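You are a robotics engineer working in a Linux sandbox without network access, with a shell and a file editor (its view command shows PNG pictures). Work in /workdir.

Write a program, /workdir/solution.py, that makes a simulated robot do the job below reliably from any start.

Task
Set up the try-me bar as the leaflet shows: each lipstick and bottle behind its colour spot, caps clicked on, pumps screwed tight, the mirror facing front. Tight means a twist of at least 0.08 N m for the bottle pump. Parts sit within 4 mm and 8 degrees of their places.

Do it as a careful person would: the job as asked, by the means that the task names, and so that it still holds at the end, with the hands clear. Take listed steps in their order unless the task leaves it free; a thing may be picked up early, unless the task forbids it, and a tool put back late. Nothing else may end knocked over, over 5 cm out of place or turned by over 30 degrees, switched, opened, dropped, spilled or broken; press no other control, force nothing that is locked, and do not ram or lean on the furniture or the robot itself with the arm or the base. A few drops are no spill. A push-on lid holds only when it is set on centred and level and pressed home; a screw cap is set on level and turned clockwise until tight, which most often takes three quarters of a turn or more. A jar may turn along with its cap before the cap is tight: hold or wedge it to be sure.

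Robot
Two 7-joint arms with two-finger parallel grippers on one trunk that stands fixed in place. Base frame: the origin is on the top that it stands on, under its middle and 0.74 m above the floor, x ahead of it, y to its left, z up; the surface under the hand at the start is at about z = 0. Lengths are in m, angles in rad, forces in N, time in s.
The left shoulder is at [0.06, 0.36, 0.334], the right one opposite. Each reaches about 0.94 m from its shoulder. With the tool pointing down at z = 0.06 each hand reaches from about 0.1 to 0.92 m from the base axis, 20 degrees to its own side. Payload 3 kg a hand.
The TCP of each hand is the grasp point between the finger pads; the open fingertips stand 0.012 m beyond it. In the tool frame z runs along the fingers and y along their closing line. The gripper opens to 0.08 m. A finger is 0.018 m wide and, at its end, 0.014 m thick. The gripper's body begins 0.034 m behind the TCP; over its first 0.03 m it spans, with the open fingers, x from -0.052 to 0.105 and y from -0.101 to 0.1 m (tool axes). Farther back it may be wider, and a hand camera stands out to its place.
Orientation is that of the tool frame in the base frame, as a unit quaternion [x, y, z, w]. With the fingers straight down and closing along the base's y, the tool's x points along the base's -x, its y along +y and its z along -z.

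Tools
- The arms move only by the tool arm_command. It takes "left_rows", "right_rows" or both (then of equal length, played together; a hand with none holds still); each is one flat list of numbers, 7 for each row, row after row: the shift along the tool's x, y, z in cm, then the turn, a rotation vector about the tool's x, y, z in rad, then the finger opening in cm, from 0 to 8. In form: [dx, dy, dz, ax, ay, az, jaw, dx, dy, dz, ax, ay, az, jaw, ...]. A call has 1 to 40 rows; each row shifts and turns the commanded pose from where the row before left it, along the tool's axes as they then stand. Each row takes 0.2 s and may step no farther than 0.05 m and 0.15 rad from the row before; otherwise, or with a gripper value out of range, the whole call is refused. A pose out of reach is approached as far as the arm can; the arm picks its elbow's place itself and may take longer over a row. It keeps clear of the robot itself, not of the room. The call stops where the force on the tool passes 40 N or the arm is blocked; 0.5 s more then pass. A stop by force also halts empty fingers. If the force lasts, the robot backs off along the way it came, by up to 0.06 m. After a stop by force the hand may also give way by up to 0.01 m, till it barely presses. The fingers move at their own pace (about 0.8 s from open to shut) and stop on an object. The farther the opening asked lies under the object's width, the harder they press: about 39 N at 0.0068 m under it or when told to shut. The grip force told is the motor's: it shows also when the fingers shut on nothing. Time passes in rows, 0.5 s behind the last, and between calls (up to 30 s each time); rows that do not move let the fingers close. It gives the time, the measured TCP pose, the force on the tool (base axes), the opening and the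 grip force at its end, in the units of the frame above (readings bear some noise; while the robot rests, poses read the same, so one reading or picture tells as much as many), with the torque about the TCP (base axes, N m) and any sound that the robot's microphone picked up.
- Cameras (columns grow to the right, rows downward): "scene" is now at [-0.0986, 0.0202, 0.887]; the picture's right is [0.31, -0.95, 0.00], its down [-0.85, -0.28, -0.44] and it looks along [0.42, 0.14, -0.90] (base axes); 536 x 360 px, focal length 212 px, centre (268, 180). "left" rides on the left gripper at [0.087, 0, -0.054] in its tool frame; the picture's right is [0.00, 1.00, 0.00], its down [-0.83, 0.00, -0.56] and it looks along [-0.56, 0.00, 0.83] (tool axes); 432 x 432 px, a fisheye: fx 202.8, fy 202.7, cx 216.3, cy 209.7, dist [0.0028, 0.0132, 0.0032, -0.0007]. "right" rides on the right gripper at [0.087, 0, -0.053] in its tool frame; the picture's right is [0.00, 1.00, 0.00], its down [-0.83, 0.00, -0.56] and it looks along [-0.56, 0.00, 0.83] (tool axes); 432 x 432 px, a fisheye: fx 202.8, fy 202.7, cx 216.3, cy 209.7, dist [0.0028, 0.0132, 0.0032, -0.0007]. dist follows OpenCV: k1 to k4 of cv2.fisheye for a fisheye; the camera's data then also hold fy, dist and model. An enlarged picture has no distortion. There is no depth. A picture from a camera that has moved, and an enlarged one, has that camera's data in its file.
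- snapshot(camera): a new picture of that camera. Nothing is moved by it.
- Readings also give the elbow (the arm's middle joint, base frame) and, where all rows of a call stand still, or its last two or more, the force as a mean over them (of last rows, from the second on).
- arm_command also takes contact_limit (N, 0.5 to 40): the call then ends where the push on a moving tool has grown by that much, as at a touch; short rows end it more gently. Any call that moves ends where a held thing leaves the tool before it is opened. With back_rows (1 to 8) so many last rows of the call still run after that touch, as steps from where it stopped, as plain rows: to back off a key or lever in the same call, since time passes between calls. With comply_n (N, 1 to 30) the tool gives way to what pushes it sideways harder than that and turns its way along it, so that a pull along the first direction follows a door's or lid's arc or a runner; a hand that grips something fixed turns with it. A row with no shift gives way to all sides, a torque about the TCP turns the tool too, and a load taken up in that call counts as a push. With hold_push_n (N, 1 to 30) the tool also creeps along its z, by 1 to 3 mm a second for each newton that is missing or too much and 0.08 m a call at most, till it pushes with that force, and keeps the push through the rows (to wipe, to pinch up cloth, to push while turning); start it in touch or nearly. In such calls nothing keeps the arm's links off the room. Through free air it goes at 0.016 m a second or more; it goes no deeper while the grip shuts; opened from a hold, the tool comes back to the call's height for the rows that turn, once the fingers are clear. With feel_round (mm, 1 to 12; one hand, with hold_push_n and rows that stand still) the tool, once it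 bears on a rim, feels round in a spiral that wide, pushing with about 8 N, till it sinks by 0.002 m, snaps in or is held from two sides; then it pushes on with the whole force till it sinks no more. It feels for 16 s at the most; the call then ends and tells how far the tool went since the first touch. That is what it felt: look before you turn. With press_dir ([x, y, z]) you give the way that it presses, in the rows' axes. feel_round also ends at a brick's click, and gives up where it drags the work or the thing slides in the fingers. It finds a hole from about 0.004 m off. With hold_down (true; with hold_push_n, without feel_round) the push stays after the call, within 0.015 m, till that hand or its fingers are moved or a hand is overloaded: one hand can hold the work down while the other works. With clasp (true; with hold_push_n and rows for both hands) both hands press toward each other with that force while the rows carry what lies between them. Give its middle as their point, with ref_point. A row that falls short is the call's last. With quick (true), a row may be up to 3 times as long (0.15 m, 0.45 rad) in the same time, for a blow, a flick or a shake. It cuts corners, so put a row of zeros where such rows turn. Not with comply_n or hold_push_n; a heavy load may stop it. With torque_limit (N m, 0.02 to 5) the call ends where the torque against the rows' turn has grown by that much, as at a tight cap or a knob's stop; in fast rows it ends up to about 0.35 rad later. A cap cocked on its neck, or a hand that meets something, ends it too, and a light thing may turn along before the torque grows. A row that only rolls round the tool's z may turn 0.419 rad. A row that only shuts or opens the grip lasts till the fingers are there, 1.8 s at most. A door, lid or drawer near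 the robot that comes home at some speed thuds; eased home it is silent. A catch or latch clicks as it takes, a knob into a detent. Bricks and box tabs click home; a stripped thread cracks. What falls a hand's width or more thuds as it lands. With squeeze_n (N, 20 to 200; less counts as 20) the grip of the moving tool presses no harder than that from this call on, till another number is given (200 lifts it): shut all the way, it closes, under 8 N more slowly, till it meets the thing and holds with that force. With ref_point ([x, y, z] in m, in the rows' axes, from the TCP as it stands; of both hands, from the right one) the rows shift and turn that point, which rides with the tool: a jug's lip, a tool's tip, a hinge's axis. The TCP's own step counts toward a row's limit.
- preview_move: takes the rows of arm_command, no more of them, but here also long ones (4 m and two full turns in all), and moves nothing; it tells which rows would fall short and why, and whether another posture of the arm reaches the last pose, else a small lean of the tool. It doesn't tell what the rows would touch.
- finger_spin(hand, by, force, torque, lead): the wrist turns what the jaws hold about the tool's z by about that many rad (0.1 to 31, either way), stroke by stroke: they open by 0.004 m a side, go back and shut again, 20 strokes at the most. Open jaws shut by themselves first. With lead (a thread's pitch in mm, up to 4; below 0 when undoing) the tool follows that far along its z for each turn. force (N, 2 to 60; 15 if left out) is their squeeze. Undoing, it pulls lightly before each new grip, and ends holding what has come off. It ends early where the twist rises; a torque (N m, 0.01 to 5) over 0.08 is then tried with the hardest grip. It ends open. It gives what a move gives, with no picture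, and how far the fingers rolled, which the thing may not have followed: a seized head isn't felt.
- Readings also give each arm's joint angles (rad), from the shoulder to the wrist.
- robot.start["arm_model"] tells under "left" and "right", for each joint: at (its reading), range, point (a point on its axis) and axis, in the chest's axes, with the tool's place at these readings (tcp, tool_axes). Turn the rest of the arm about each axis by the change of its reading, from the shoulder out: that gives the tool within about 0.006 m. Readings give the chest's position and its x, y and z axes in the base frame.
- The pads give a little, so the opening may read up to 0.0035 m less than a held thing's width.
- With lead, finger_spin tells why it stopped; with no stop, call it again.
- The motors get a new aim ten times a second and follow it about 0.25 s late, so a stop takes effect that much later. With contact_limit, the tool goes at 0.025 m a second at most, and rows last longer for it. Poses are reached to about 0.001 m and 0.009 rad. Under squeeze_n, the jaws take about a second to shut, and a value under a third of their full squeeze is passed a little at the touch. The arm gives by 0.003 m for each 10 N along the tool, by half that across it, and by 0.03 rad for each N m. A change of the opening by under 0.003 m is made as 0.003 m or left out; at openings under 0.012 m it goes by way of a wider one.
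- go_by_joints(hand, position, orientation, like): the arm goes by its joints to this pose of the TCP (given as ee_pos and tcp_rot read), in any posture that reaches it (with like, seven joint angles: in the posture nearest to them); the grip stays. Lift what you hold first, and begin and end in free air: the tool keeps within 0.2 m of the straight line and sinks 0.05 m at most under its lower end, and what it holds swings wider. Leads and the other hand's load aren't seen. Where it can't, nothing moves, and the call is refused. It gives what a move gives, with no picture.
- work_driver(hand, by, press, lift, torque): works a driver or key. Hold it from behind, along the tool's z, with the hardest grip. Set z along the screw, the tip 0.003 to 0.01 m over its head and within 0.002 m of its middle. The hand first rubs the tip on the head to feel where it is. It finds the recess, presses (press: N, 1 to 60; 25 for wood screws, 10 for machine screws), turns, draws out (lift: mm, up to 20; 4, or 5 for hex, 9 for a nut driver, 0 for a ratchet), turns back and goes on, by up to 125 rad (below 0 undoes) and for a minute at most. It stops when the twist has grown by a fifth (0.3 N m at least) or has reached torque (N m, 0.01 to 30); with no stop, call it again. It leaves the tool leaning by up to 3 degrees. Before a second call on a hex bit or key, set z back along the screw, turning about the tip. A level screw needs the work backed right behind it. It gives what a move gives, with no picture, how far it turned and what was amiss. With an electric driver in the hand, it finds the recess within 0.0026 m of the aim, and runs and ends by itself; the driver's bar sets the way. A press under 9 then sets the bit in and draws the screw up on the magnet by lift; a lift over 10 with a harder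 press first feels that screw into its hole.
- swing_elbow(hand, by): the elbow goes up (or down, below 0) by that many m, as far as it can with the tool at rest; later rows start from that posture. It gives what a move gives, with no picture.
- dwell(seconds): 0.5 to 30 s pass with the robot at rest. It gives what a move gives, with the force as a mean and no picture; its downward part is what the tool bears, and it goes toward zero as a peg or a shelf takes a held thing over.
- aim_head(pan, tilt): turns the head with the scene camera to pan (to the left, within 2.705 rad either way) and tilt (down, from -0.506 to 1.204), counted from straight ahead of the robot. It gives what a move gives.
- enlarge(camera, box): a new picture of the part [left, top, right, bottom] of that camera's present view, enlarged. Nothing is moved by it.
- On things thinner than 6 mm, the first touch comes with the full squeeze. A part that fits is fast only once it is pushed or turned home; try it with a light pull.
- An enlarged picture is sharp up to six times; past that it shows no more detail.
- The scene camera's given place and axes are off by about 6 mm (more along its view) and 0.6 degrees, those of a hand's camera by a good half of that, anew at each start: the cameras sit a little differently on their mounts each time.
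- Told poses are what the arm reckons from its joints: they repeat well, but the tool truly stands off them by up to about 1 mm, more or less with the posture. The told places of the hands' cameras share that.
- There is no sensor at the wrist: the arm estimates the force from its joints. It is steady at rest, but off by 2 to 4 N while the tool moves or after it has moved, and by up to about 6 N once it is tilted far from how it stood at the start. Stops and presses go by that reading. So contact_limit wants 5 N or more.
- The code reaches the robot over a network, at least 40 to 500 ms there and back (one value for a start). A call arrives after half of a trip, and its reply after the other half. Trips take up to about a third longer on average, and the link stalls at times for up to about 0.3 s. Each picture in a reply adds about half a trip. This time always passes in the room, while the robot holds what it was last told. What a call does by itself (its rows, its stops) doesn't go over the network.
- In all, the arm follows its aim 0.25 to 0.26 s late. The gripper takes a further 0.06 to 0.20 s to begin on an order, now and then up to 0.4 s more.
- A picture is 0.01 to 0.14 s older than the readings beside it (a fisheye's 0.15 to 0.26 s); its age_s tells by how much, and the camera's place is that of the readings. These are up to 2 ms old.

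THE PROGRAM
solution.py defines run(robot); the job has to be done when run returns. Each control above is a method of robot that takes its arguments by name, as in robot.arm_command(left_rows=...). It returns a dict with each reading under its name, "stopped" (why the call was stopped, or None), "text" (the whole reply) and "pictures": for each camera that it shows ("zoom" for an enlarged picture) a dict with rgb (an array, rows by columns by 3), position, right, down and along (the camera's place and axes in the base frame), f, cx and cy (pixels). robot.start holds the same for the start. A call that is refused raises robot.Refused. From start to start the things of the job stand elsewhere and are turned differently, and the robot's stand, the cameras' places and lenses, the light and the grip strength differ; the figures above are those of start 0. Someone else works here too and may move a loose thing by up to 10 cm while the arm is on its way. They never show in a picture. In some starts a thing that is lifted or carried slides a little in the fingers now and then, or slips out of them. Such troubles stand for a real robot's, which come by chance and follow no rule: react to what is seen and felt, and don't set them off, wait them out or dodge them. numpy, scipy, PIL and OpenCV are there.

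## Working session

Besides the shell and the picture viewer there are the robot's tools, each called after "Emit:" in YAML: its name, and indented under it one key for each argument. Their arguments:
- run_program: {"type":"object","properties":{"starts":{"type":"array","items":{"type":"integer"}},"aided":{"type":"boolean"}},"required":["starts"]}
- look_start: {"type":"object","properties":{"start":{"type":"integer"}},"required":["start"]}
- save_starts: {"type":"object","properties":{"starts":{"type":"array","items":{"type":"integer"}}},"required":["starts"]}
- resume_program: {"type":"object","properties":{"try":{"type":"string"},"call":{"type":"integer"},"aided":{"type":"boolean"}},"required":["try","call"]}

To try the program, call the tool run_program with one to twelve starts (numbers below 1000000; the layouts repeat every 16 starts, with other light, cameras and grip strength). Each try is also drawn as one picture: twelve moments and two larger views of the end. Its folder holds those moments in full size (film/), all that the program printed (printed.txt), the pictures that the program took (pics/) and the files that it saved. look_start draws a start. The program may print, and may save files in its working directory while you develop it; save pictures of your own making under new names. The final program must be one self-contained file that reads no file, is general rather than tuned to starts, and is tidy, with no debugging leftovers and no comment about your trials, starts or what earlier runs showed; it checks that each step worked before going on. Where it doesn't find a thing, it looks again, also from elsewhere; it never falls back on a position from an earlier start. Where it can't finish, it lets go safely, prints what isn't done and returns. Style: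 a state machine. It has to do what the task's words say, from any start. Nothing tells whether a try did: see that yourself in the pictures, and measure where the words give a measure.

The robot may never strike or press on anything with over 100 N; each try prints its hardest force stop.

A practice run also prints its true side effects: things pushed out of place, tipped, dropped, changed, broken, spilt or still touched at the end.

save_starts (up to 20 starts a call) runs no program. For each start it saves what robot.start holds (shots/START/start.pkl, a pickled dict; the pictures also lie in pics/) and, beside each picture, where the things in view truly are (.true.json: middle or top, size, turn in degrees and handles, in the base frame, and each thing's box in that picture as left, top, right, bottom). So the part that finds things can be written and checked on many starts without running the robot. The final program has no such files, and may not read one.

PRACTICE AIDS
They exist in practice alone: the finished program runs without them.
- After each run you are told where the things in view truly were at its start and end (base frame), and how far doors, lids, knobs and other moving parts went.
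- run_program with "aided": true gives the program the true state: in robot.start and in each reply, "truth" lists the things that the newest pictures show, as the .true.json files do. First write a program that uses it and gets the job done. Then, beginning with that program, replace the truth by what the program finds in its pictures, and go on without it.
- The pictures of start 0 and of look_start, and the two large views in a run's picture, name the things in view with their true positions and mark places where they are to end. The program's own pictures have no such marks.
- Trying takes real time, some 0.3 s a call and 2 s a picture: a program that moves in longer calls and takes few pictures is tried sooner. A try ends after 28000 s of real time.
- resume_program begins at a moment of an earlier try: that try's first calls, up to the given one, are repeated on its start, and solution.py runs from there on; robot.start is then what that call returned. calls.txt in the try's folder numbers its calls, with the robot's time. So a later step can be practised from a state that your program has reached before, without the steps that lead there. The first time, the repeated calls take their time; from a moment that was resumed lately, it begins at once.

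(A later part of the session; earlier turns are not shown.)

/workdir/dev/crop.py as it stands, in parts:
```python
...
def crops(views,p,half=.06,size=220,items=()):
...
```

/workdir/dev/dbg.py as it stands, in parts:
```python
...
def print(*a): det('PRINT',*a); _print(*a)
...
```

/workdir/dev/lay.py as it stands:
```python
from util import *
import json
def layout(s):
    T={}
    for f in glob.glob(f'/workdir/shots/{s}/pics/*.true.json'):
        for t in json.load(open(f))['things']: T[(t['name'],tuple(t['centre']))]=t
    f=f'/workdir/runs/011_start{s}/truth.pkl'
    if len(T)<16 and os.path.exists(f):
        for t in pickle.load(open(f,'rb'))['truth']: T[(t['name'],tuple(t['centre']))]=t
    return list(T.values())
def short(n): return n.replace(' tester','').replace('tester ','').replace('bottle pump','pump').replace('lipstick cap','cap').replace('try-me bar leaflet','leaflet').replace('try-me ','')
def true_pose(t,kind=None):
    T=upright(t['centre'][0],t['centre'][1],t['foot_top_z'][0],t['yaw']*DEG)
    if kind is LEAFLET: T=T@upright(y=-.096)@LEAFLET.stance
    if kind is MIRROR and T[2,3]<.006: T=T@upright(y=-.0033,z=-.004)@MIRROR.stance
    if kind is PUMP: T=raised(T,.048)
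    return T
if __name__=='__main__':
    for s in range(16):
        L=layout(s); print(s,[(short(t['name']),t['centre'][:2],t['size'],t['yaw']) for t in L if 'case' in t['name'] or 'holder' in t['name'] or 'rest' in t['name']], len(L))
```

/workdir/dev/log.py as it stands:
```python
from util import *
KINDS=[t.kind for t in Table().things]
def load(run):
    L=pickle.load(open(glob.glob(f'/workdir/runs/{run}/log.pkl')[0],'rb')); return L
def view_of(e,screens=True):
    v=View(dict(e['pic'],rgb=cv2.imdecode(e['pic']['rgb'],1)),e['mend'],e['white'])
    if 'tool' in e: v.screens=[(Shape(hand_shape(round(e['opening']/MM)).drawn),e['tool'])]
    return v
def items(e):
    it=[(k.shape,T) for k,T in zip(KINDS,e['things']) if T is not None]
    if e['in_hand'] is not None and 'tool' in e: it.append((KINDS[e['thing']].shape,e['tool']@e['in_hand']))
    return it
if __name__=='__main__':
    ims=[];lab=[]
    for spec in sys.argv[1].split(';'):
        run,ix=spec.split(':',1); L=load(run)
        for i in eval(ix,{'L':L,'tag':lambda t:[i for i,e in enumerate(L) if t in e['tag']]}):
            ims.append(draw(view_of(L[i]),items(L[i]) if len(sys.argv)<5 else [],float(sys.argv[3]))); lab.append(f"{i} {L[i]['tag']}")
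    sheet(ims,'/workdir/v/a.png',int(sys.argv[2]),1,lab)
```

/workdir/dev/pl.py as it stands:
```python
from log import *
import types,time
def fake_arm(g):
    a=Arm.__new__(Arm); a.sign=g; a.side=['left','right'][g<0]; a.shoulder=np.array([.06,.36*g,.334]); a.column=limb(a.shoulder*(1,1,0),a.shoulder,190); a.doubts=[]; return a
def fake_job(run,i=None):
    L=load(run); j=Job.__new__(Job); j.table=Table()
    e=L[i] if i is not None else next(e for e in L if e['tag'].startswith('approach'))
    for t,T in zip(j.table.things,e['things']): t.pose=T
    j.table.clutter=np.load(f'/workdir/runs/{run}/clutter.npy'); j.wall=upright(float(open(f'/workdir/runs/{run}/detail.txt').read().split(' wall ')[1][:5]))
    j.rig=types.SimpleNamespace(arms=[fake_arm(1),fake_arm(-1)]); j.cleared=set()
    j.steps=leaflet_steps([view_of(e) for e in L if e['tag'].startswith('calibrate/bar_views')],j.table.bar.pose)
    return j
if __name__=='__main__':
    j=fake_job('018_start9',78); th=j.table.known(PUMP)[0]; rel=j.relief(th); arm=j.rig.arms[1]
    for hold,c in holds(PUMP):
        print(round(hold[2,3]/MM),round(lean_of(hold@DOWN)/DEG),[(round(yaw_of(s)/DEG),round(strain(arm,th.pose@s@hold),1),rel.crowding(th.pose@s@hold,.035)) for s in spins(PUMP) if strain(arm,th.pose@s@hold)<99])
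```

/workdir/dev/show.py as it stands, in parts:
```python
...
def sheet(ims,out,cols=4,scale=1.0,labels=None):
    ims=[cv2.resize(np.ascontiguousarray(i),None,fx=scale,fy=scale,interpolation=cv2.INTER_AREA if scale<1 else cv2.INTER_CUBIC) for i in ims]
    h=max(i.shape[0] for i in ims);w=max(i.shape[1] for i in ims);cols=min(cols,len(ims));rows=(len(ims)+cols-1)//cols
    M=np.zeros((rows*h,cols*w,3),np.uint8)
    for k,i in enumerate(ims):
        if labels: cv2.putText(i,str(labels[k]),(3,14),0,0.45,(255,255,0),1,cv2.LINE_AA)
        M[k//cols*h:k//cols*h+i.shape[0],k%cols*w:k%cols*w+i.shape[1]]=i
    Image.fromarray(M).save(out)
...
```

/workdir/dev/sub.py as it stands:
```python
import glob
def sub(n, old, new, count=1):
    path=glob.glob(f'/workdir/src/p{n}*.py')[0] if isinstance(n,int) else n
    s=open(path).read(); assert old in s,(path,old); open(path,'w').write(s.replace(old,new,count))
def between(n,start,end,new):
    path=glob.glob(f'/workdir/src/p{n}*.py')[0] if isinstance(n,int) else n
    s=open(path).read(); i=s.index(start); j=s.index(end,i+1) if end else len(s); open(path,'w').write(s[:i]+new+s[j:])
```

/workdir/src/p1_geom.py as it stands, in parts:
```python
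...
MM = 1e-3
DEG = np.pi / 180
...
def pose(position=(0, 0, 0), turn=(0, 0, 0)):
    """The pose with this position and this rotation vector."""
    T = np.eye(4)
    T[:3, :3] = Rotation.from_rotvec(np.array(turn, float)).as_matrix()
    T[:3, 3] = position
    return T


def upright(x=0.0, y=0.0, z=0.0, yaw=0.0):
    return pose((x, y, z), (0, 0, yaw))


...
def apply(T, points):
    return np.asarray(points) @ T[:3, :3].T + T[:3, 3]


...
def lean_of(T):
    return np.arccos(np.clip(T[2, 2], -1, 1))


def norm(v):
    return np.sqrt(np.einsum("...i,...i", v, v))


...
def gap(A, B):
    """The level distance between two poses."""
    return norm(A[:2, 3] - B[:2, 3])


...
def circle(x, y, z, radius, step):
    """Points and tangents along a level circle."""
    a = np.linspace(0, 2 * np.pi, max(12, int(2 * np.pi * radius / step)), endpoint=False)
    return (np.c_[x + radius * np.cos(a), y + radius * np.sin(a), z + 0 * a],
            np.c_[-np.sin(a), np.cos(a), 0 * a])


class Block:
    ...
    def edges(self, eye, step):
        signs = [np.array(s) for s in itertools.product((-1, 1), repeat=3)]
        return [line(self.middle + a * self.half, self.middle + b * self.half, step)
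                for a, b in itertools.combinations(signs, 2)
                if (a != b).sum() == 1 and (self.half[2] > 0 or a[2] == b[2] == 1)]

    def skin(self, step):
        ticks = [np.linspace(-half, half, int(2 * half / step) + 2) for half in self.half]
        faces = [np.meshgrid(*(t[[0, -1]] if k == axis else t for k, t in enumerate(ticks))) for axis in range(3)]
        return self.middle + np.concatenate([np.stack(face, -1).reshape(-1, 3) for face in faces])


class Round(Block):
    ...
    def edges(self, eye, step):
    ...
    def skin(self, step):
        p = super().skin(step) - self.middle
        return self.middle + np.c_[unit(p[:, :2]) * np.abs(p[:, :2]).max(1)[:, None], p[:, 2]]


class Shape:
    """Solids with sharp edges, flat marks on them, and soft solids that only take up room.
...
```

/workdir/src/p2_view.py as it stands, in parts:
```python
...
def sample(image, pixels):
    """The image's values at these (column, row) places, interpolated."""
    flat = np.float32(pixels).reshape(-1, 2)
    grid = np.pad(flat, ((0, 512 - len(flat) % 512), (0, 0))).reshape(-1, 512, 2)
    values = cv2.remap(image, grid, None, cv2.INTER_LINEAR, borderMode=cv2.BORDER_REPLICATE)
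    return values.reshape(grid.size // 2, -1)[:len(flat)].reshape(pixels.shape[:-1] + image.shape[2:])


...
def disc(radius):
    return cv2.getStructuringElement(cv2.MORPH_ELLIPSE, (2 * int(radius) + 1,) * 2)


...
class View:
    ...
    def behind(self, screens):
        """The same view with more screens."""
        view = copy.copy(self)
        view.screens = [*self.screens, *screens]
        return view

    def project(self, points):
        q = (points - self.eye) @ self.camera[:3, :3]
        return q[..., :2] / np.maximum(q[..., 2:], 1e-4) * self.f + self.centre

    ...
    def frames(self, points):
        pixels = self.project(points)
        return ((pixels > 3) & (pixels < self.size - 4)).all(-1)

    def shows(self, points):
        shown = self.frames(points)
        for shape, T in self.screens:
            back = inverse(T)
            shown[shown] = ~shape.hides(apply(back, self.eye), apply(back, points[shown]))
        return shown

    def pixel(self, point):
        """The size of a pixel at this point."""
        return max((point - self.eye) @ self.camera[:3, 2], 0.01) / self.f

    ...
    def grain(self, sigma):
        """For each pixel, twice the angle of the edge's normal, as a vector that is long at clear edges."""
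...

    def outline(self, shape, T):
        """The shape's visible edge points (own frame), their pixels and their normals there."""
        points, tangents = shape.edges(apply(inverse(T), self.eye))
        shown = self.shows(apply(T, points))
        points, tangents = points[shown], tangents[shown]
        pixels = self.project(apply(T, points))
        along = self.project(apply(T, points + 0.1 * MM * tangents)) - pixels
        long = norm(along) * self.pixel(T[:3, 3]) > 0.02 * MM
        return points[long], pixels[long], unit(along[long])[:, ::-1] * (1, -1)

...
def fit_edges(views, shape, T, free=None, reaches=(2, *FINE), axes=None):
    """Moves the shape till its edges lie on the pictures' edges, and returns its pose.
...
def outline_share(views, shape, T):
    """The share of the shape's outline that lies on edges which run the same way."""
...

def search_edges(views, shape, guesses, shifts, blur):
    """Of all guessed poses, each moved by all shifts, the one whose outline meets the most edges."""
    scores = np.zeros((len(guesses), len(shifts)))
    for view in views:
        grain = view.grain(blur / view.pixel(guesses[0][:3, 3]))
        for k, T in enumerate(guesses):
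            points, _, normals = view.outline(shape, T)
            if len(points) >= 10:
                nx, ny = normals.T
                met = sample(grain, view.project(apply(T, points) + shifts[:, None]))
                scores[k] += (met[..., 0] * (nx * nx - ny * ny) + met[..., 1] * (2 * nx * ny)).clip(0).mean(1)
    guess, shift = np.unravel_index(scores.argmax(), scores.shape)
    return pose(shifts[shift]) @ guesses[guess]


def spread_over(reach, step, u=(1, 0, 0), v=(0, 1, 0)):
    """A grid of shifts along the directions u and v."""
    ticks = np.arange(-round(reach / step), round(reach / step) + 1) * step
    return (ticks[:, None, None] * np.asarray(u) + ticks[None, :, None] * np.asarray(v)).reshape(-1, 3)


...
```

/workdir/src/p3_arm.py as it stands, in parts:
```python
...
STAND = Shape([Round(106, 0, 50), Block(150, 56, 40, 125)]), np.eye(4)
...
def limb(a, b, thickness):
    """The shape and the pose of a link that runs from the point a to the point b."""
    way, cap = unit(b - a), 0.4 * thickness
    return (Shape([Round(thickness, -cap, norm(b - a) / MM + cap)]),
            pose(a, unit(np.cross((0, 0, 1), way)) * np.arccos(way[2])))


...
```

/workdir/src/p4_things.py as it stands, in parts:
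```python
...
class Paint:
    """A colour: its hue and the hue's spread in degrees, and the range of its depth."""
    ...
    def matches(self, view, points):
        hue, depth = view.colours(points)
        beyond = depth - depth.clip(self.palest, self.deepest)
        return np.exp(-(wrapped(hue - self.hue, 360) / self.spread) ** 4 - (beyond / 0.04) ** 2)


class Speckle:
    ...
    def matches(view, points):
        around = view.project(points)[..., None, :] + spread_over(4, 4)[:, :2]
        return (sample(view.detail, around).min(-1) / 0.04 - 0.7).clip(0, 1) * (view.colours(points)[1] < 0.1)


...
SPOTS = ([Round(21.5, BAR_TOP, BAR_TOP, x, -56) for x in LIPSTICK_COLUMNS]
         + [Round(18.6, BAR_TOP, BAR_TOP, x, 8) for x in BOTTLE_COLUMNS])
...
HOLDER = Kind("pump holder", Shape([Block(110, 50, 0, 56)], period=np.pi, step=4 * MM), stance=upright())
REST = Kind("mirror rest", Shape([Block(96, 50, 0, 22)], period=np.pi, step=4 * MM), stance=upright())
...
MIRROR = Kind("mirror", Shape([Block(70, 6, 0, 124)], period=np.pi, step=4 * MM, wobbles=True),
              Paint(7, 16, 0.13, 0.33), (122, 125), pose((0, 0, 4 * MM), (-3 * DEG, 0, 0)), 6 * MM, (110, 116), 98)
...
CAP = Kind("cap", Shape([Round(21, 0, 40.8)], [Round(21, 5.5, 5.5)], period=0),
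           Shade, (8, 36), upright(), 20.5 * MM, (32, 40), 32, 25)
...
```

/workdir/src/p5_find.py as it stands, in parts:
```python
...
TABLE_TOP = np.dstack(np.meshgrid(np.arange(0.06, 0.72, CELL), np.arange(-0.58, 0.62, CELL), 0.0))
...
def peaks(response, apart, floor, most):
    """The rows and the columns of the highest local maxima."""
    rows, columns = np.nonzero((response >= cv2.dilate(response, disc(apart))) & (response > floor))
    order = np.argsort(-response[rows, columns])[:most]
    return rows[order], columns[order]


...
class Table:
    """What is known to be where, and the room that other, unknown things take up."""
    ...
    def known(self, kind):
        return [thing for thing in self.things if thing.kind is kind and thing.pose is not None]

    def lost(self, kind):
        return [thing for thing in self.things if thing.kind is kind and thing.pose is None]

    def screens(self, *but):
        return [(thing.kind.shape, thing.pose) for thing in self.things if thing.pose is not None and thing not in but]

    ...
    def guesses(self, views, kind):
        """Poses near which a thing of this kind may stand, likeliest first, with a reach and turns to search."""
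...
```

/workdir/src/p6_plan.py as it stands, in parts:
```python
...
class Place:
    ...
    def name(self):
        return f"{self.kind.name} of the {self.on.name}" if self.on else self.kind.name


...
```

View /workdir/v/a.png

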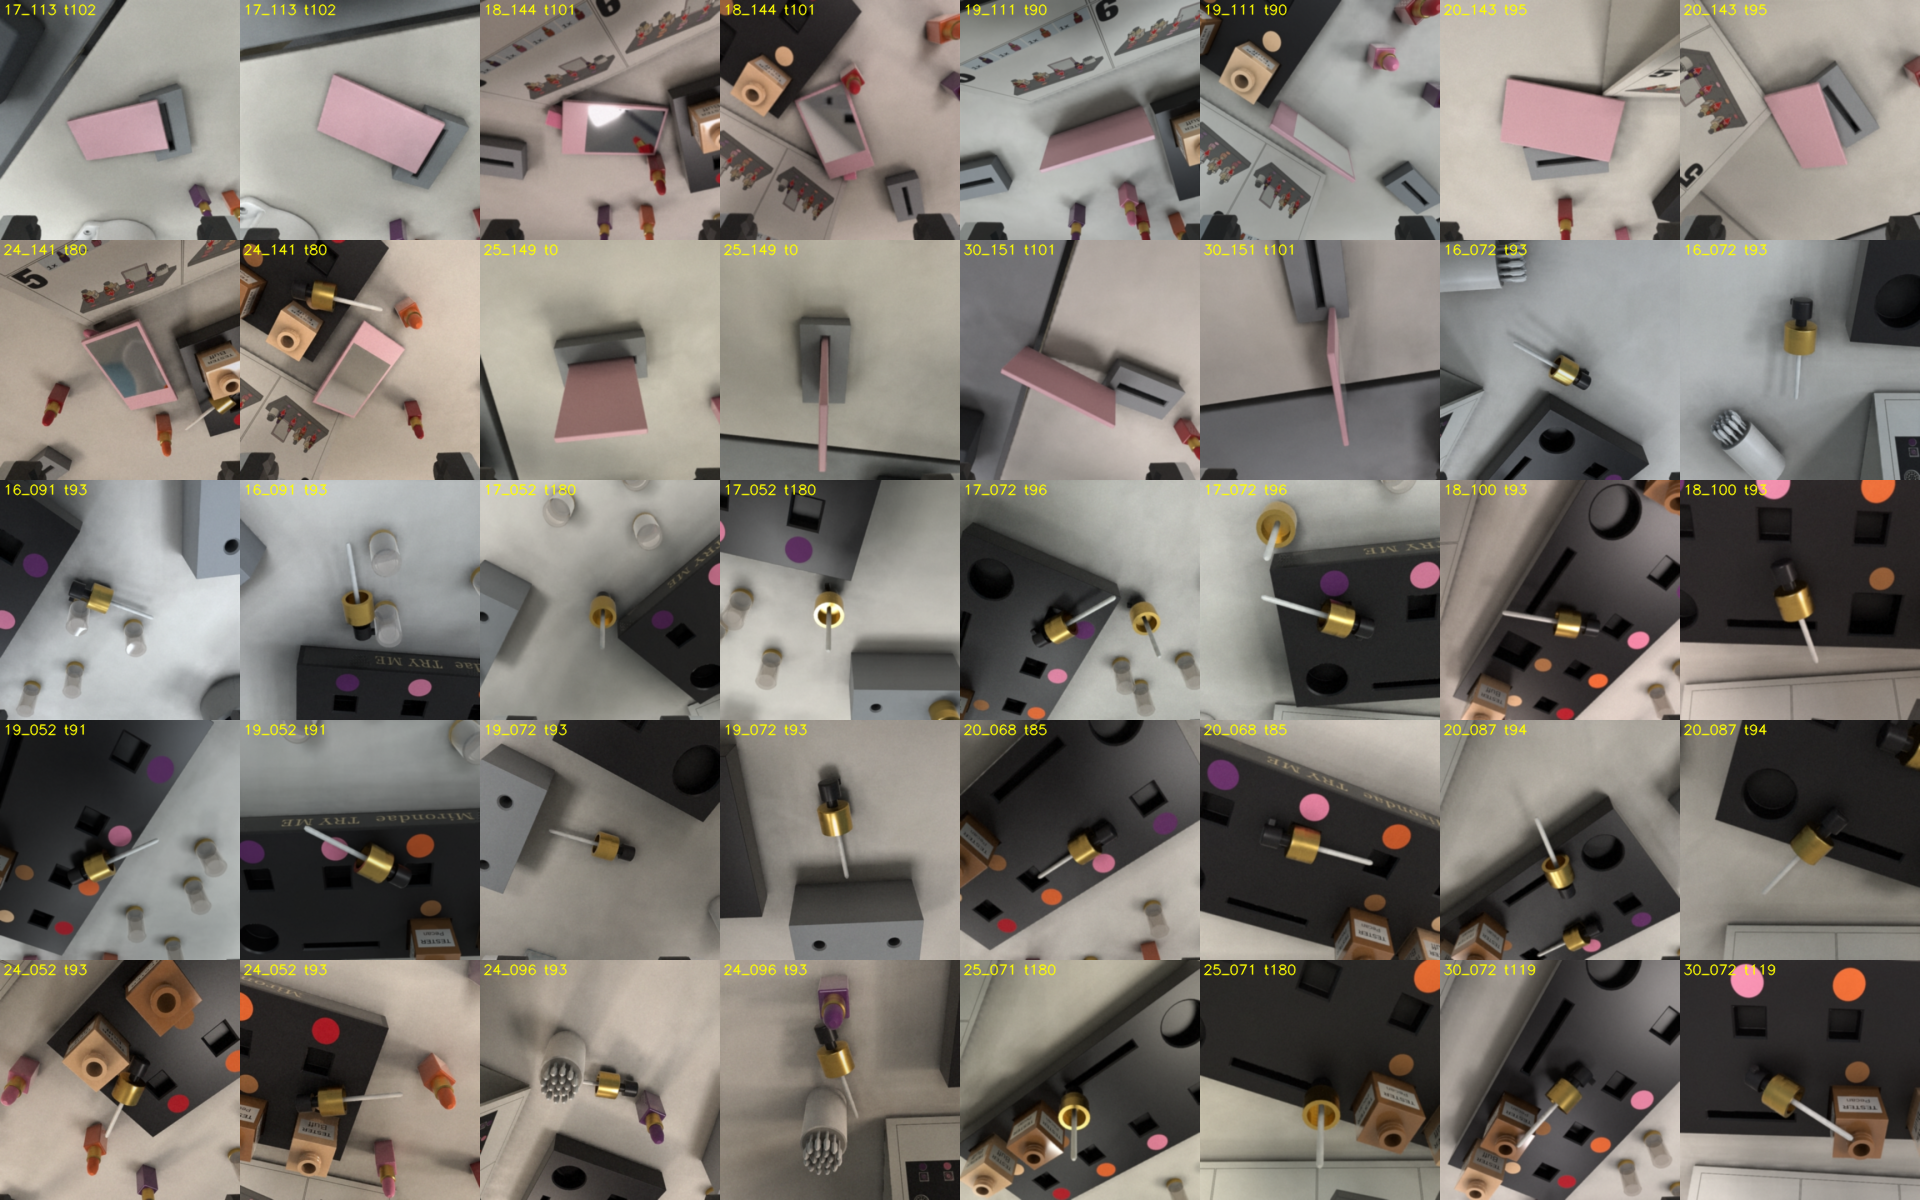

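```bash
cd /workdir/dev; cat > ed.py <<'E'
from sub import *
sub(2,'''    def outline(self, shape, T):''','''    def unexplained(self):
        """A mask of the pixels in which none of the screens shows."""
        mask = np.ones(self.size[::-1], np.float32)
        for shape, T in self.screens:
            for solid in shape.solids:
                points = apply(T, solid.skin(10 * MM))
                pixels = self.project(points[(points - self.eye) @ self.camera[:3, 2] > 10 * MM])
                if len(pixels):
                    cv2.fillConvexPoly(mask, cv2.convexHull(np.int32(pixels)), 0)
        return cv2.erode(mask, disc(3))

    def outline(self, shape, T):''')
between(2,'def search_edges','def spread_over','''def edge_scores(views, shape, T, shifts, blur):
    """For each shift of the pose T, how well the shape's outline meets edges."""
    scores = np.zeros(len(shifts))
    for view in views:
        points, _, normals = view.outline(shape, T)
        if len(points) >= 10:
            nx, ny = normals.T
            met = sample(view.grain(blur / view.pixel(T[:3, 3])), view.project(apply(T, points) + shifts[:, None]))
            scores += (met[..., 0] * (nx * nx - ny * ny) + met[..., 1] * (2 * nx * ny)).clip(0).mean(1)
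    return scores


def search_edges(views, shape, guesses, shifts, blur):
    """Of all guessed poses, each moved by all shifts, the one whose outline meets the most edges."""
    scores = np.array([edge_scores(views, shape, T, shifts, blur) for T in guesses])
    guess, shift = np.unravel_index(scores.argmax(), scores.shape)
    return pose(shifts[shift]) @ guesses[guess]


''')
E
python3 ed.py; cat > fall.py <<'E'
from crop import *
import time
def along(*h): return np.outer(h,(0,0,MM))
FRAME=np.array([(x,0,z) for x in (0,-33.5,33.5) for z in (12,2,42,82,122.5) if x or z not in (42,82)])*MM
MARKS={'bottle':lambda k:(k.paint,along(18,6,28,67)),'lipstick':lambda k:(k.paint,along(18,5,31,55,64)),'pump':lambda k:(k.paint,along(10,4,16)),
 'pot':lambda k:(k.paint,along(69)),'mirror':lambda k:(Paint(5,22,.11,.42),FRAME),'cap':lambda k:(Paint(75,9,.3,1.4),np.r_[along(3),circle(0,0,3*MM,9.5*MM,1)[0][::2]])}
def marks(k): return MARKS[k.name.split()[-1]](k)
def paint_votes(table,views,kind,points):
    paint=marks(kind)[0]
    found,count=np.zeros((2,*points.shape[:-1]),np.float32)
    for view in views:
        framed=view.frames(points)
        free=sample(view.behind([*table.screens(table.bar,*table.known(REST),*table.known(HOLDER)),(Shape(SPOTS),table.bar.pose)]).unexplained(),view.project(points[framed]))
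        found[framed]+=free*paint.matches(view,points[framed]); count[framed]+=free
    return (found-0.5).clip(0)/(count+.5)
def leads(table,views,kind):
    room=TABLE_TOP[:,:,None]+np.outer(np.arange(4,85,6),(0,0,MM))
    V=ndimage.gaussian_filter(paint_votes(table,views,kind,room),.7)
    r,c=peaks(V.max(-1),10,.03,5)
    return room[r,c,V[r,c].argmax(-1)],V[r,c].max(-1)
def case(f):
    c=pickle.load(open(f,'rb')); t=c['truth']; table=Table()
    for th,T in zip(table.things,c['close'][0]['things']): th.pose=T
    kind=next(K for K in KINDS if K.name.split()[-1]==t['name'].split()[-1] and K.name.split()[0] in t['name'])
    if not table.lost(kind) or t['tilt']<8: min(table.known(kind),key=lambda th:gap(th.pose,pose(t['centre']))).pose=None
    return c,t,table,kind
def full_view(e):
    v=view_of(e); v.screens+=[STAND]+[limb(np.array([.06,.36*g,0]),np.array([.06,.36*g,.334]),190) for g in (1,-1)]; return v
if __name__=='__main__':
    for f in sorted(glob.glob(f'cases/{sys.argv[1]}.pkl'),key=lambda f:f.split('_')[-1]):
        c,t,table,kind=case(f); t0=time.time()
        P,v=leads(table,[full_view(e) for e in c['survey']],kind)
        print(f[10:-4],t['tilt'],' '.join(f"{norm(p-t['centre'])/MM:.0f}:{x:.2f}"+(str(np.int32(p/MM)) if norm(p-t['centre'])>.08 and x>.5*v[0] else '') for p,x in zip(P,v)),f'{time.time()-t0:.0f}s')
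E
python3 fall.py "*"
```

```text
30_046_bottle 0 21:0.87 397:0.04 1s
25_045_bottle 0 17:0.75 106:0.09 1s
18_243_cap 90 129:0.80[390  15  46] 64:0.33 156:0.06 211:0.04 658:0.04 1s
18_223_cap 90 155:0.73[390  15  40] 18:0.40 113:0.08 632:0.04 1s
17_206_cap 90 120:0.80[275 -49  22] 133:0.79[350  -4  46] 243:0.60[345 285  16] 19:0.35 679:0.10 1s
25_303_cap 90 161:0.74[385 -44  58] 16:0.32 104:0.06 1s
25_283_cap 0 177:0.75[385 -39  52] 131:0.10 20:0.08 116:0.06 1s
24_230_cap 0 287:0.80[ 460 -209    4] 93:0.62[380 140  58] 362:0.07 664:0.04 1s
20_248_cap 0 183:0.74[320 -29  40] 263:0.73[380 -94  46] 33:0.39 143:0.05 1s
16_111_cap 90 274:0.80[ 435 -154    4] 93:0.71[240 -54  10] 15:0.24 203:0.09 694:0.05 1s
20_214_cap 90 283:0.78[380 -99  40] 194:0.71[320 -29  40] 17:0.38 1s
17_226_cap 90 135:0.81[350  -4  46] 144:0.80[275 -44  22] 200:0.59[345 285  10] 55:0.38 19:0.36 1s
20_184_lipstick 0 23:0.55 1s
25_252_lipstick 0 19:0.66 1s
24_116_lipstick 90 17:0.87 122:0.09 1s
24_161_lipstick 0 23:0.56 1s
30_170_lipstick 90 19:0.83 119:0.11 1s
30_174_lipstick 0 25:0.59 1s
18_140_lipstick 91 30:0.77 1s
24_072_lipstick 0 20:0.60 1s
17_137_lipstick 90 27:0.63 1s
19_111_mirror 90 48:0.75 843:0.35 170:0.05 228:0.04 1s
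20_143_mirror 95 29:0.85 238:0.11 367:0.05 1s
17_113_mirror 102 40:0.60 1103:0.32[ 570 -514   64] 357:0.05 484:0.03 1s
25_149_mirror 0 32:0.49 136:0.13 178:0.08 296:0.06 426:0.04 1s
30_151_mirror 101 52:0.69 1116:0.36[ 570 -559   70] 569:0.03 455:0.03 1s
24_141_mirror 80 52:0.85 70:0.52 47:0.35 789:0.28 462:0.11 1s
18_144_mirror 101 53:0.81 69:0.55 39:0.49 828:0.39 252:0.06 1s
16_046_pot 90 367:0.67[440 150  40] 246:0.66[420  10  34] 179:0.64[415 -79  34] 396:0.62[345 140  34] 24:0.61 1s
20_123_pot 90 259:0.73[330  20  34] 202:0.66[395 -44  28] 33:0.66 778:0.53[460 530   4] 769:0.52[375 530   4] 1s
18_120_pot 90 255:0.81[415  20  46] 30:0.78 124:0.67[ 385 -144   58] 322:0.60[335  65  28] 149:0.58[415 -89  34] 1s
17_091_pot 0 19:0.74 64:0.65 112:0.58[335  60  28] 166:0.57[325 125  28] 534:0.57[ 575 -519   82] 1s
30_131_pot 90 250:0.69[420 -14  28] 198:0.60[415 -99  34] 405:0.58[335 115  28] 355:0.57[335  50  28] 312:0.53[335 -14  28] 1s
19_091_pot 90 31:0.73 127:0.66[405  15  34] 82:0.60[ 400 -159    4] 226:0.59[315  75  40] 185:0.57[315  20  28] 1s
24_120_pot 90 30:0.82 78:0.80 75:0.71 268:0.64[360 120  40] 139:0.63[445 -14  46] 1s
25_129_pot 90 26:0.80 129:0.64[380 -84  28] 294:0.56[360  80  34] 231:0.54[335  15  34] 743:0.54[385 530   4] 1s
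18_100_pump 93 12:0.74 1s
24_052_pump 93 14:0.50 732:0.03 1s
17_072_pump 96 74:0.77 18:0.70 523:0.04 1s
20_087_pump 94 13:0.72 107:0.69[315 -29  46] 1s
30_072_pump 119 17:0.66 1s
24_096_pump 93 11:0.76 353:0.66[375 135  46] 1s
17_052_pump 180 22:0.72 488:0.05 1s
16_091_pump 93 232:0.80[ 435 -149    4] 10:0.64 226:0.10 1s
16_072_pump 93 13:0.76 1s
20_068_pump 85 20:0.63 1s
25_071_pump 180 14:0.63 1s
19_052_pump 91 17:0.67 617:0.06 1s
19_072_pump 93 17:0.79 221:0.62[305  45  52] 142:0.07 1s
```

```bash
cd /workdir/dev; cat > fall2.py <<'E'
from fall import *
@functools.lru_cache
def attitudes(kind):
    rolls={0:[0],np.pi/2:[0,30,60]}.get(kind.shape.period,range(0,180,15))
    leans=range(0,181,15)
    return [upright(yaw=yaw)@pose(turn=(lean*DEG,0,0))@upright(yaw=roll*DEG) for lean in leans
            for yaw in np.linspace(0,2*np.pi,max(1,round(28*np.sin(lean*DEG))),endpoint=False) for roll in rolls]
def fit_loose(views,shape,T,reaches):
    for reach in reaches:
        T=fit_edges(views,shape,T,(1,1,1,1,1,shape.period>0),(reach,),T@pose(shape.middle))
    return T
def find_fallen(table,views,kind,point,verbose=False):
    paint,pts=marks(kind); shape=kind.shape
    cell=2*MM; half=norm(shape.high-shape.low)
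    low=np.array([*point[:2]-half,0]); n=int(2*half/cell)
    room=low+np.moveaxis(np.indices((n,n,75)),0,-1)*cell
    t0=time.time()
    V=paint_votes(table,views,kind,room)
    t1=time.time()
    step=max(1,round(half/25/cell)); blur=max(step*cell/2,1.2*MM)
    V=ndimage.maximum_filter(V,3) if step>1 else V
    near=(norm(room-point)[...]<(half if kind is MIRROR else 45*MM))
    near&=V>0.5*V[near].max() if kind is not CAP else ndimage.maximum_filter(V,11)>0.5*V[near].max()
    anchors=room[::step,::step,::step][near[::step,::step,::step]]
    views=[v.behind(table.screens()) for v in views]
    G=[A@pose(-pts[0]) for A in attitudes(kind)]
    skin=shape.skin(6*MM)
    def share(T):
        ix=np.int32((apply(T,pts)+anchors[:,None]-low)/cell+.5).clip(0,np.array(V.shape)-1)
        z=anchors[:,2]+apply(T,skin)[:,2].min()
        return V[ix[...,0],ix[...,1],ix[...,2]].mean(1)*(z>-step*cell)*(z<60*MM)
    S=np.array([share(T) for T in G])
    t2=time.time()
    best=[];N=0
    for T,s in zip(G,S):
        k=np.argsort(-s)[:400]; k=k[s[k]>0.7*S.max()]
        if len(k):
            sc=edge_scores(views,shape,pose(anchors[k[0]])@T,anchors[k]-anchors[k[0]],blur)*np.sqrt(s[k]); N+=len(k)
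            best.append((sc.max(),pose(anchors[k[sc.argmax()]])@T))
    best.sort(key=lambda b:-b[0]); t3=time.time()
    out=[]
    for r,(sc,T) in enumerate(best[:12]):
        T=fit_loose(views,shape,T,(3*step,2*step,2*step,2,1.5,1,.7))
        sh=np.mean([outline_share([v],shape,T) for v in views]); pv=np.mean([paint.matches(v,apply(T,pts)) for v in views])
        out.append((sh*np.sqrt(pv),sh,pv,r,T))
    out.sort(key=lambda b:-b[0])
    if verbose: print(f'   anchors {len(anchors)} att {len(best)} hyp {N} times {t1-t0:.0f} {t2-t1:.0f} {t3-t2:.0f} {time.time()-t3:.0f}')
    return out
def one(f):
    c,t,table,kind=case(f); t0=time.time()
    views=[full_view(e) for e in c['close']]
    out=find_fallen(table,views,kind,np.array(t['centre'])+(.005,.005,0),len(sys.argv)>2)
    if not out: print(f,'none'); return [],''
    a,sh,pv,r,T=out[0]
    other=next((o for o in out if T[:3,2]@o[-1][:3,2]<.95),[0])
    print(f[10:-4],f"like {a:.2f} (next {other[0]:.2f}) sh {sh:.2f} paint {pv:.2f} rank {r} err {np.round((apply(T,kind.shape.middle)-t['centre'])/MM,1)} tilt {lean_of(T)/DEG:.1f}/{t['tilt']} {time.time()-t0:.0f}s",flush=True)
    return crops(views,t['centre'],.08 if kind is MIRROR else .05,200,[(kind.shape,T)])[:1],f[10:-4]
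if __name__=='__main__':
    import multiprocessing as mp
    R=mp.Pool(2).map(one,sorted(glob.glob(f'cases/{sys.argv[1]}.pkl'),key=lambda f:f.split('_')[-1]),1)
    sheet([i for r in R for i in r[0]],'/workdir/v/a.png',9,1,[r[1] for r in R for i in r[0]])
E
timeout 570 python3 fall2.py "*"
```

```text
25_045_bottle like 0.64 (next 0.25) sh 0.77 paint 0.69 rank 0 err [  0.2  -0.7 -12.2] tilt 179.2/0 10s
18_243_cap like 0.41 (next 0.22) sh 0.52 paint 0.62 rank 0 err [ 1.5  0.2 -1.2] tilt 91.0/90 2s
18_223_cap like 0.42 (next 0.21) sh 0.49 paint 0.73 rank 0 err [ 1.5  0.3 -1.8] tilt 92.3/90 2s
30_046_bottle like 0.76 (next 0.35) sh 0.86 paint 0.78 rank 2 err [  0.6   0.3 -11.8] tilt 179.8/0 15s
17_206_cap like 0.43 (next 0.23) sh 0.51 paint 0.70 rank 1 err [ 0.5 -0.6 -1.3] tilt 91.0/90 2s
25_303_cap like 0.42 (next 0.23) sh 0.58 paint 0.54 rank 0 err [ 0.7 -0.1 -1.5] tilt 91.2/90 2s
25_283_cap like 0.24 (next 0.10) sh 0.52 paint 0.21 rank 0 err [ 0.3  0.2 -0.3] tilt 0.5/0 2s
24_230_cap like 0.10 (next 0.10) sh 0.28 paint 0.14 rank 3 err [36.3 44.6  3.7] tilt 133.0/0 2s
20_248_cap like 0.44 (next 0.23) sh 0.57 paint 0.58 rank 0 err [-42.   -2.2 -11.8] tilt 92.9/0 1s
16_111_cap like 0.37 (next 0.21) sh 0.52 paint 0.50 rank 3 err [ 0.2 -0.  -2. ] tilt 91.9/90 2s
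20_214_cap like 0.57 (next 0.26) sh 0.64 paint 0.79 rank 0 err [ 0.1  1.  -2. ] tilt 91.8/90 2s
17_226_cap like 0.35 (next 0.33) sh 0.59 paint 0.36 rank 11 err [-0.1 -0.8 -1.8] tilt 93.3/90 3s
20_184_lipstick like 0.54 (next 0.18) sh 0.66 paint 0.66 rank 0 err [ 0.1 -0.2  0.7] tilt 0.4/0 4s
25_252_lipstick like 0.51 (next 0.16) sh 0.65 paint 0.61 rank 8 err [-0.3 -0.3  0.4] tilt 0.2/0 3s
24_116_lipstick like 0.62 (next 0.21) sh 0.70 paint 0.79 rank 5 err [ 0.8 -1.  -0.1] tilt 90.2/90 5s
24_161_lipstick like 0.60 (next 0.00) sh 0.70 paint 0.75 rank 9 err [0.6 0.  0.5] tilt 0.1/0 3s
30_174_lipstick like 0.48 (next 0.15) sh 0.63 paint 0.59 rank 2 err [0.4 0.5 0.9] tilt 0.3/0 3s
30_170_lipstick like 0.52 (next 0.21) sh 0.60 paint 0.76 rank 3 err [ 0.1  0.3 -0.6] tilt 89.8/90 5s
24_072_lipstick like 0.62 (next 0.21) sh 0.72 paint 0.74 rank 4 err [ 1.2 -0.3 -0.1] tilt 0.4/0 3s
18_140_lipstick like 0.17 (next 0.16) sh 0.23 paint 0.56 rank 11 err [23.9 16.5 24.4] tilt 42.3/91 7s
17_137_lipstick like 0.57 (next 0.29) sh 0.66 paint 0.75 rank 3 err [-0.5 -0.5 -0.8] tilt 90.2/90 4s
19_111_mirror like 0.58 (next 0.55) sh 0.66 paint 0.77 rank 0 err [-0.2 -1.2 -0.4] tilt 90.2/90 5s
20_143_mirror like 0.63 (next 0.62) sh 0.63 paint 1.00 rank 3 err [-0.3  0.3 -1.4] tilt 95.0/95 13s
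17_113_mirror like 0.75 (next 0.75) sh 0.75 paint 1.00 rank 6 err [ 0.4 -1.   0.4] tilt 78.4/102 15s
25_149_mirror like 0.48 (next 0.46) sh 0.53 paint 0.81 rank 4 err [ 0.3 -0.1 -1. ] tilt 0.8/0 7s
30_151_mirror like 0.62 (next 0.28) sh 0.71 paint 0.78 rank 3 err [ 0.5  0.5 -0.9] tilt 101.4/101 4s
24_141_mirror like 0.76 (next 0.22) sh 0.81 paint 0.88 rank 1 err [ 0.7  0.5 -0.7] tilt 80.1/80 4s
18_144_mirror like 0.71 (next 0.66) sh 0.75 paint 0.90 rank 1 err [ 1.2  0.3 -0.8] tilt 100.6/101 5s
16_046_pot like 0.73 (next 0.20) sh 0.73 paint 1.00 rank 1 err [-0.8 -0.7 -0.5] tilt 90.6/90 5s
20_123_pot like 0.59 (next 0.22) sh 0.71 paint 0.70 rank 0 err [-0.8  1.2 -0. ] tilt 90.0/90 5s
18_120_pot like 0.70 (next 0.17) sh 0.76 paint 0.83 rank 5 err [ 0.2 -1.5 -0.1] tilt 90.0/90 5s
17_091_pot like 0.86 (next 0.27) sh 0.86 paint 1.00 rank 2 err [-0.3  0.3  0.9] tilt 0.5/0 7s
30_131_pot like 0.58 (next 0.27) sh 0.64 paint 0.81 rank 2 err [ 0.3 -0.2 -0.2] tilt 91.3/90 6s
19_091_pot like 0.66 (next 0.30) sh 0.69 paint 0.91 rank 9 err [-0.8 -1.  -0.6] tilt 90.1/90 6s
24_120_pot like 0.63 (next 0.42) sh 0.66 paint 0.92 rank 1 err [-0.2  0.3 -0.5] tilt 90.5/90 7s
25_129_pot like 0.63 (next 0.20) sh 0.67 paint 0.90 rank 1 err [-0.8 -0.2 -0.4] tilt 89.5/90 5s
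18_100_pump like 0.47 (next 0.24) sh 0.54 paint 0.76 rank 0 err [ 1.9 -0.1 -0.2] tilt 92.8/93 9s
24_052_pump like 0.55 (next 0.26) sh 0.60 paint 0.83 rank 1 err [ 0.4 -0.2 -0.4] tilt 93.2/93 10s
17_072_pump like 0.41 (next 0.19) sh 0.57 paint 0.50 rank 1 err [-0.3 -0.1 -0.9] tilt 96.7/96 8s
20_087_pump like 0.58 (next 0.28) sh 0.61 paint 0.92 rank 0 err [ 0.1 -0.4  0.3] tilt 94.8/94 8s
30_072_pump like 0.52 (next 0.22) sh 0.60 paint 0.74 rank 1 err [ 0.8  0.2 -0.2] tilt 118.6/119 9s
24_096_pump like 0.51 (next 0.30) sh 0.60 paint 0.73 rank 0 err [ 1.2  0.5 -0.5] tilt 92.3/93 7s
17_052_pump like 0.37 (next 0.16) sh 0.65 paint 0.33 rank 0 err [ 0.2 -0.4 -0.5] tilt 179.8/180 8s
16_091_pump like 0.51 (next 0.32) sh 0.59 paint 0.75 rank 5 err [-0.9  0.2 -1.3] tilt 92.6/93 7s
16_072_pump like 0.57 (next 0.18) sh 0.66 paint 0.75 rank 1 err [-0.7  0.4 -1. ] tilt 93.0/93 7s
20_068_pump like 0.47 (next 0.21) sh 0.55 paint 0.75 rank 0 err [ 0.6 -0.2  0.3] tilt 85.6/85 8s
25_071_pump like 0.32 (next 0.22) sh 0.56 paint 0.33 rank 0 err [-0.1 -0.4 -0.8] tilt 179.5/180 9s
19_052_pump like 0.54 (next 0.20) sh 0.61 paint 0.80 rank 4 err [-0.1 -1.5 -0.2] tilt 90.5/91 8s
19_072_pump like 0.63 (next 0.28) sh 0.69 paint 0.83 rank 0 err [-0.1 -0.2 -0.9] tilt 92.8/93 7s
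```

```bash
cd /workdir/dev; cat sim.py; sed -n '/^== t=.*coral lipstick->aside/,+3p' ../runs/022_start20/detail.txt | cut -c1-200; grep "^==" ../runs/022_start20/detail.txt | cut -c1-120 | tail -22; grep "^==\|PRINT" ../runs/022_start24/detail.txt | cut -c1-120 | sed -n '/DROP mirror/,+12p'; grep "^==\|PRINT" ../runs/022_start25/detail.txt | cut -c1-120 | sed -n '/DROP mirror/,+12p'
```

```text
from pl import *
import lay,util
def truth_job(s):
    L=lay.layout(s); j=Job.__new__(Job); tb=j.table=Table()
    for th in tb.things:
        for t in L:
            if lay.short(t['name'])==th.kind.name: th.pose=lay.true_pose(t,th.kind); L.remove(t); break
    p=tb.known(PUMP)
    if len(p)==2: [t for t in tb.things if t.kind is HOLDER][0].pose=upright(*(p[0].pose+p[1].pose)[:2,3]/2,0,np.arctan2(*(p[0].pose-p[1].pose)[1::-1,3]))
    for m in tb.known(MIRROR): [t for t in tb.things if t.kind is REST][0].pose=upright(*m.pose[:2,3],0,yaw_of(m.pose))
    tb.clutter=np.concatenate([np.zeros((0,3))]+[apply(lay.true_pose(t),Block(t['size'][0]/MM+10,t['size'][1]/MM+10,0,t['size'][2]/MM+10).skin(.004)) for t in L if 'case' in t['name']])
    j.wall=upright(.685); j.rig=types.SimpleNamespace(arms=[fake_arm(1),fake_arm(-1)]); j.cleared=set()
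    so=util.spot_order; util.spot_order=lambda v,b,k,s:[k[i] for i in np.random.permutation(len(k))]; j.steps=leaflet_steps(None,tb.bar.pose); util.spot_order=so
    return j
def sim(s):
    runs=sorted(r for r in glob.glob(f'/workdir/runs/0*_start{s}/clutter.npy') if r.split('/')[-2]>'016')
    j=fake_job(runs[-1].split('/')[-2]) if runs else truth_job(s); o=f'{s}{"" if runs else "T"}:'; t0=time.time()
    for a in j.rig.arms: a.doubts=[]
    while True:
        try:
            if j.choose() is State.VERIFY: break
        except Setback as x:
            if x.args[0][4:12] not in o[-12:]: o+=' NO '+x.args[0][4:12]
            continue
        p=j.plan; tilt=np.degrees(np.arcsin(p.hold[2,0]))
        o+=f" {p.thing.kind.name[:3] if p.goal is not None else 's'}{'*' if p.place is ASIDE else ''}{p.arm.side[0].upper()}{p.cost:.0f}"+(f't{tilt:.0f}' if abs(tilt)>1 else '')+(f'h{p.hold[2,3]/MM:.0f}' if abs(p.hold[2,3]/MM-p.thing.kind.grips[0])>1 else '')
        if p.place is ASIDE: j.cleared.add(p.thing); p.thing.pose=p.goal
        else: p.place.thing=p.thing; p.place.done=p.goal is None or p.place.kind is not PUMP; p.thing.pose=raised(j.seat_of(p.place),0 if p.place.done else .006)
    return o+f' {time.time()-t0:.0f}s'
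if __name__=='__main__':
    from multiprocessing import Pool
    cv2.setNumThreads(1)
    if len(sys.argv)>2: print({k.name:[(round(h[2,3]/MM),round(np.degrees(np.arcsin(h[2,0])))) for h,c in holds(k)] for k in (BOTTLES[0],LIPSTICKS[0],PUMP,POT,MIRROR,CAP)})
    with Pool(2) as p: print('\n'.join(p.map(sim,eval(sys.argv[1]),1)))
== t=1429.5 coral lipstick->aside right cost 20.5 h41 tilt-0 w20 at [148.  77.] cpu 5.8
  close#195 reach share 0.82 [-0.2 -0.7  0. ][-0. -0. -3.]
    t=1459.4 r {'contact': 6} p=[147.6  78.2  40.4] F=[1.0, -1.5, -0.9] o=30.0/0.2  
    t=1463.2 r {'squeeze': 200} p=[147.4  77.6  41.2] F=[0.3, -0.9, -1.4] o=19.4/31.2  
== t=153.0 pecan bottle->pecan bottle right cost 3.3 h54 tilt-0 w36 at [ 440. -210.] cpu 0.6
== t=210.8 buff bottle->buff bottle left cost 11.2 h54 tilt-12 w36 at [ 321. -366.] cpu 0.3
== t=329.4 buff bottle->buff bottle left cost 11.2 h54 tilt-12 w36 at [ 322. -366.] cpu 0.3
== t=376.3 pump->pump of the buff bottle left cost 8.8 h14 tilt-0 w25 at [ 285. -214.] cpu 1.6
== t=509.4 pump->pump of the pecan bottle left cost 9.4 h14 tilt-0 w25 at [ 276. -277.] cpu 0.6
== t=514.0 pump->pump of the pecan bottle left cost 9.4 h14 tilt-0 w25 at [ 276. -277.] cpu 0.7
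== t=514.0 pump->pump of the pecan bottle left cost 9.4 h14 tilt-0 w25 at [ 276. -277.] cpu 0.7
== t=636.5 swab pot->aside left cost 19.2 h51 tilt12 w36 at [ 455. -301.] cpu 2.0
== t=750.0 swab pot->aside left cost 19.2 h51 tilt12 w36 at [ 456. -299.] cpu 1.9
== t=891.8 mirror->mirror left cost 2.3 h110 tilt-0 w6 at [426. 273.] cpu 0.5
== t=1031.2 ruby lipstick->ruby lipstick right cost 3.1 h41 tilt-0 w20 at [332. 275.] cpu 0.4
== t=1162.7 ruby lipstick->ruby lipstick right cost 3.1 h41 tilt-0 w20 at [332. 275.] cpu 0.3
== t=1212.2 plum lipstick->plum lipstick right cost 11.9 h41 tilt12 w20 at [154. 145.] cpu 0.4
== t=1364.6 petal lipstick->aside right cost 18.8 h41 tilt-0 w20 at [268. 184.] cpu 5.1
== t=1429.5 coral lipstick->aside right cost 20.5 h41 tilt-0 w20 at [148.  77.] cpu 5.8
== t=1486.8 cap->aside left cost 29.6 h32 tilt-0 w20 at [189.  19.] cpu 4.1
== t=1644.5 cap->aside left cost 35.0 h32 tilt-0 w20 at [148. -45.] cpu 3.2
== t=1745.0 cap->aside left cost 34.5 h32 tilt-0 w20 at [171. -98.] cpu 1.8
PRINT DROP mirror row 10 of 12 [('teste', [0.437, 0.226, 0.02], 80)]
== t=1070.0 ruby lipstick->aside left cost 19.2 h41 tilt-0 w20 at [436. 333.] cpu 0.7
PRINT DROP ruby lipstick row 5 of 7 [('ruby ', [0.457, 0.374, 0.035], 0)]
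== t=1216.4 ruby lipstick->aside left cost 16.2 h41 tilt-0 w20 at [458. 374.] cpu 0.6
== t=1257.4 coral lipstick->coral lipstick left cost 31.0 h41 tilt-12 w20 at [339. 218.] cpu 0.6
PRINT choose: the ruby lipstick is not in sight, or not in reach
PRINT choose: the ruby lipstick is not in sight, or not in reach
PRINT choose: the ruby lipstick is not in sight, or not in reach
== t=1538.6 cap->cap of the coral lipstick left cost 6.4 h32 tilt-0 w20 at [246.  64.] cpu 2.7
PRINT DROP cap row 10 of 11 [('lipst', [0.361, 0.05, 0.074], 0)]
== t=1701.2 cap->cap of the coral lipstick left cost 6.1 h32 tilt-0 w20 at [362.  51.] cpu 0.2
PRINT Not done: pump of the buff bottle, pump of the pecan bottle, swab pot, mirror, ruby lipstick, petal lipstick, plum
PRINT DROP mirror row 6 of 7 [('teste', [0.371, 0.389, 0.067], 0)]
== t=1144.8 mirror->aside left cost 20.4 h110 tilt-0 w6 at [373. 389.] cpu 0.3
PRINT DROP mirror row 6 of 7 []
== t=1257.0 mirror->aside left cost 22.1 h110 tilt12 w6 at [369. 387.] cpu 0.4
PRINT choose: the mirror is not in sight, or not in reach
PRINT choose: the mirror is not in sight, or not in reach
PRINT choose: the mirror is not in sight, or not in reach
== t=1553.7 plum lipstick->plum lipstick left cost 7.1 h41 tilt24 w20 at [364. 215.] cpu 0.5
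== t=1606.3 ruby lipstick->ruby lipstick left cost 8.3 h41 tilt-0 w20 at [540. 308.] cpu 0.1
== t=1653.2 petal lipstick->petal lipstick left cost 17.4 h41 tilt24 w20 at [301. 236.] cpu 0.4
== t=1699.4 coral lipstick->aside right cost 18.4 h41 tilt-0 w20 at [188. 167.] cpu 0.2
PRINT seat: the coral lipstick does not go down into its place
== t=1835.3 coral lipstick->coral lipstick right cost 24.2 h41 tilt24 w20 at [ 547. -388.] cpu 0.0
```

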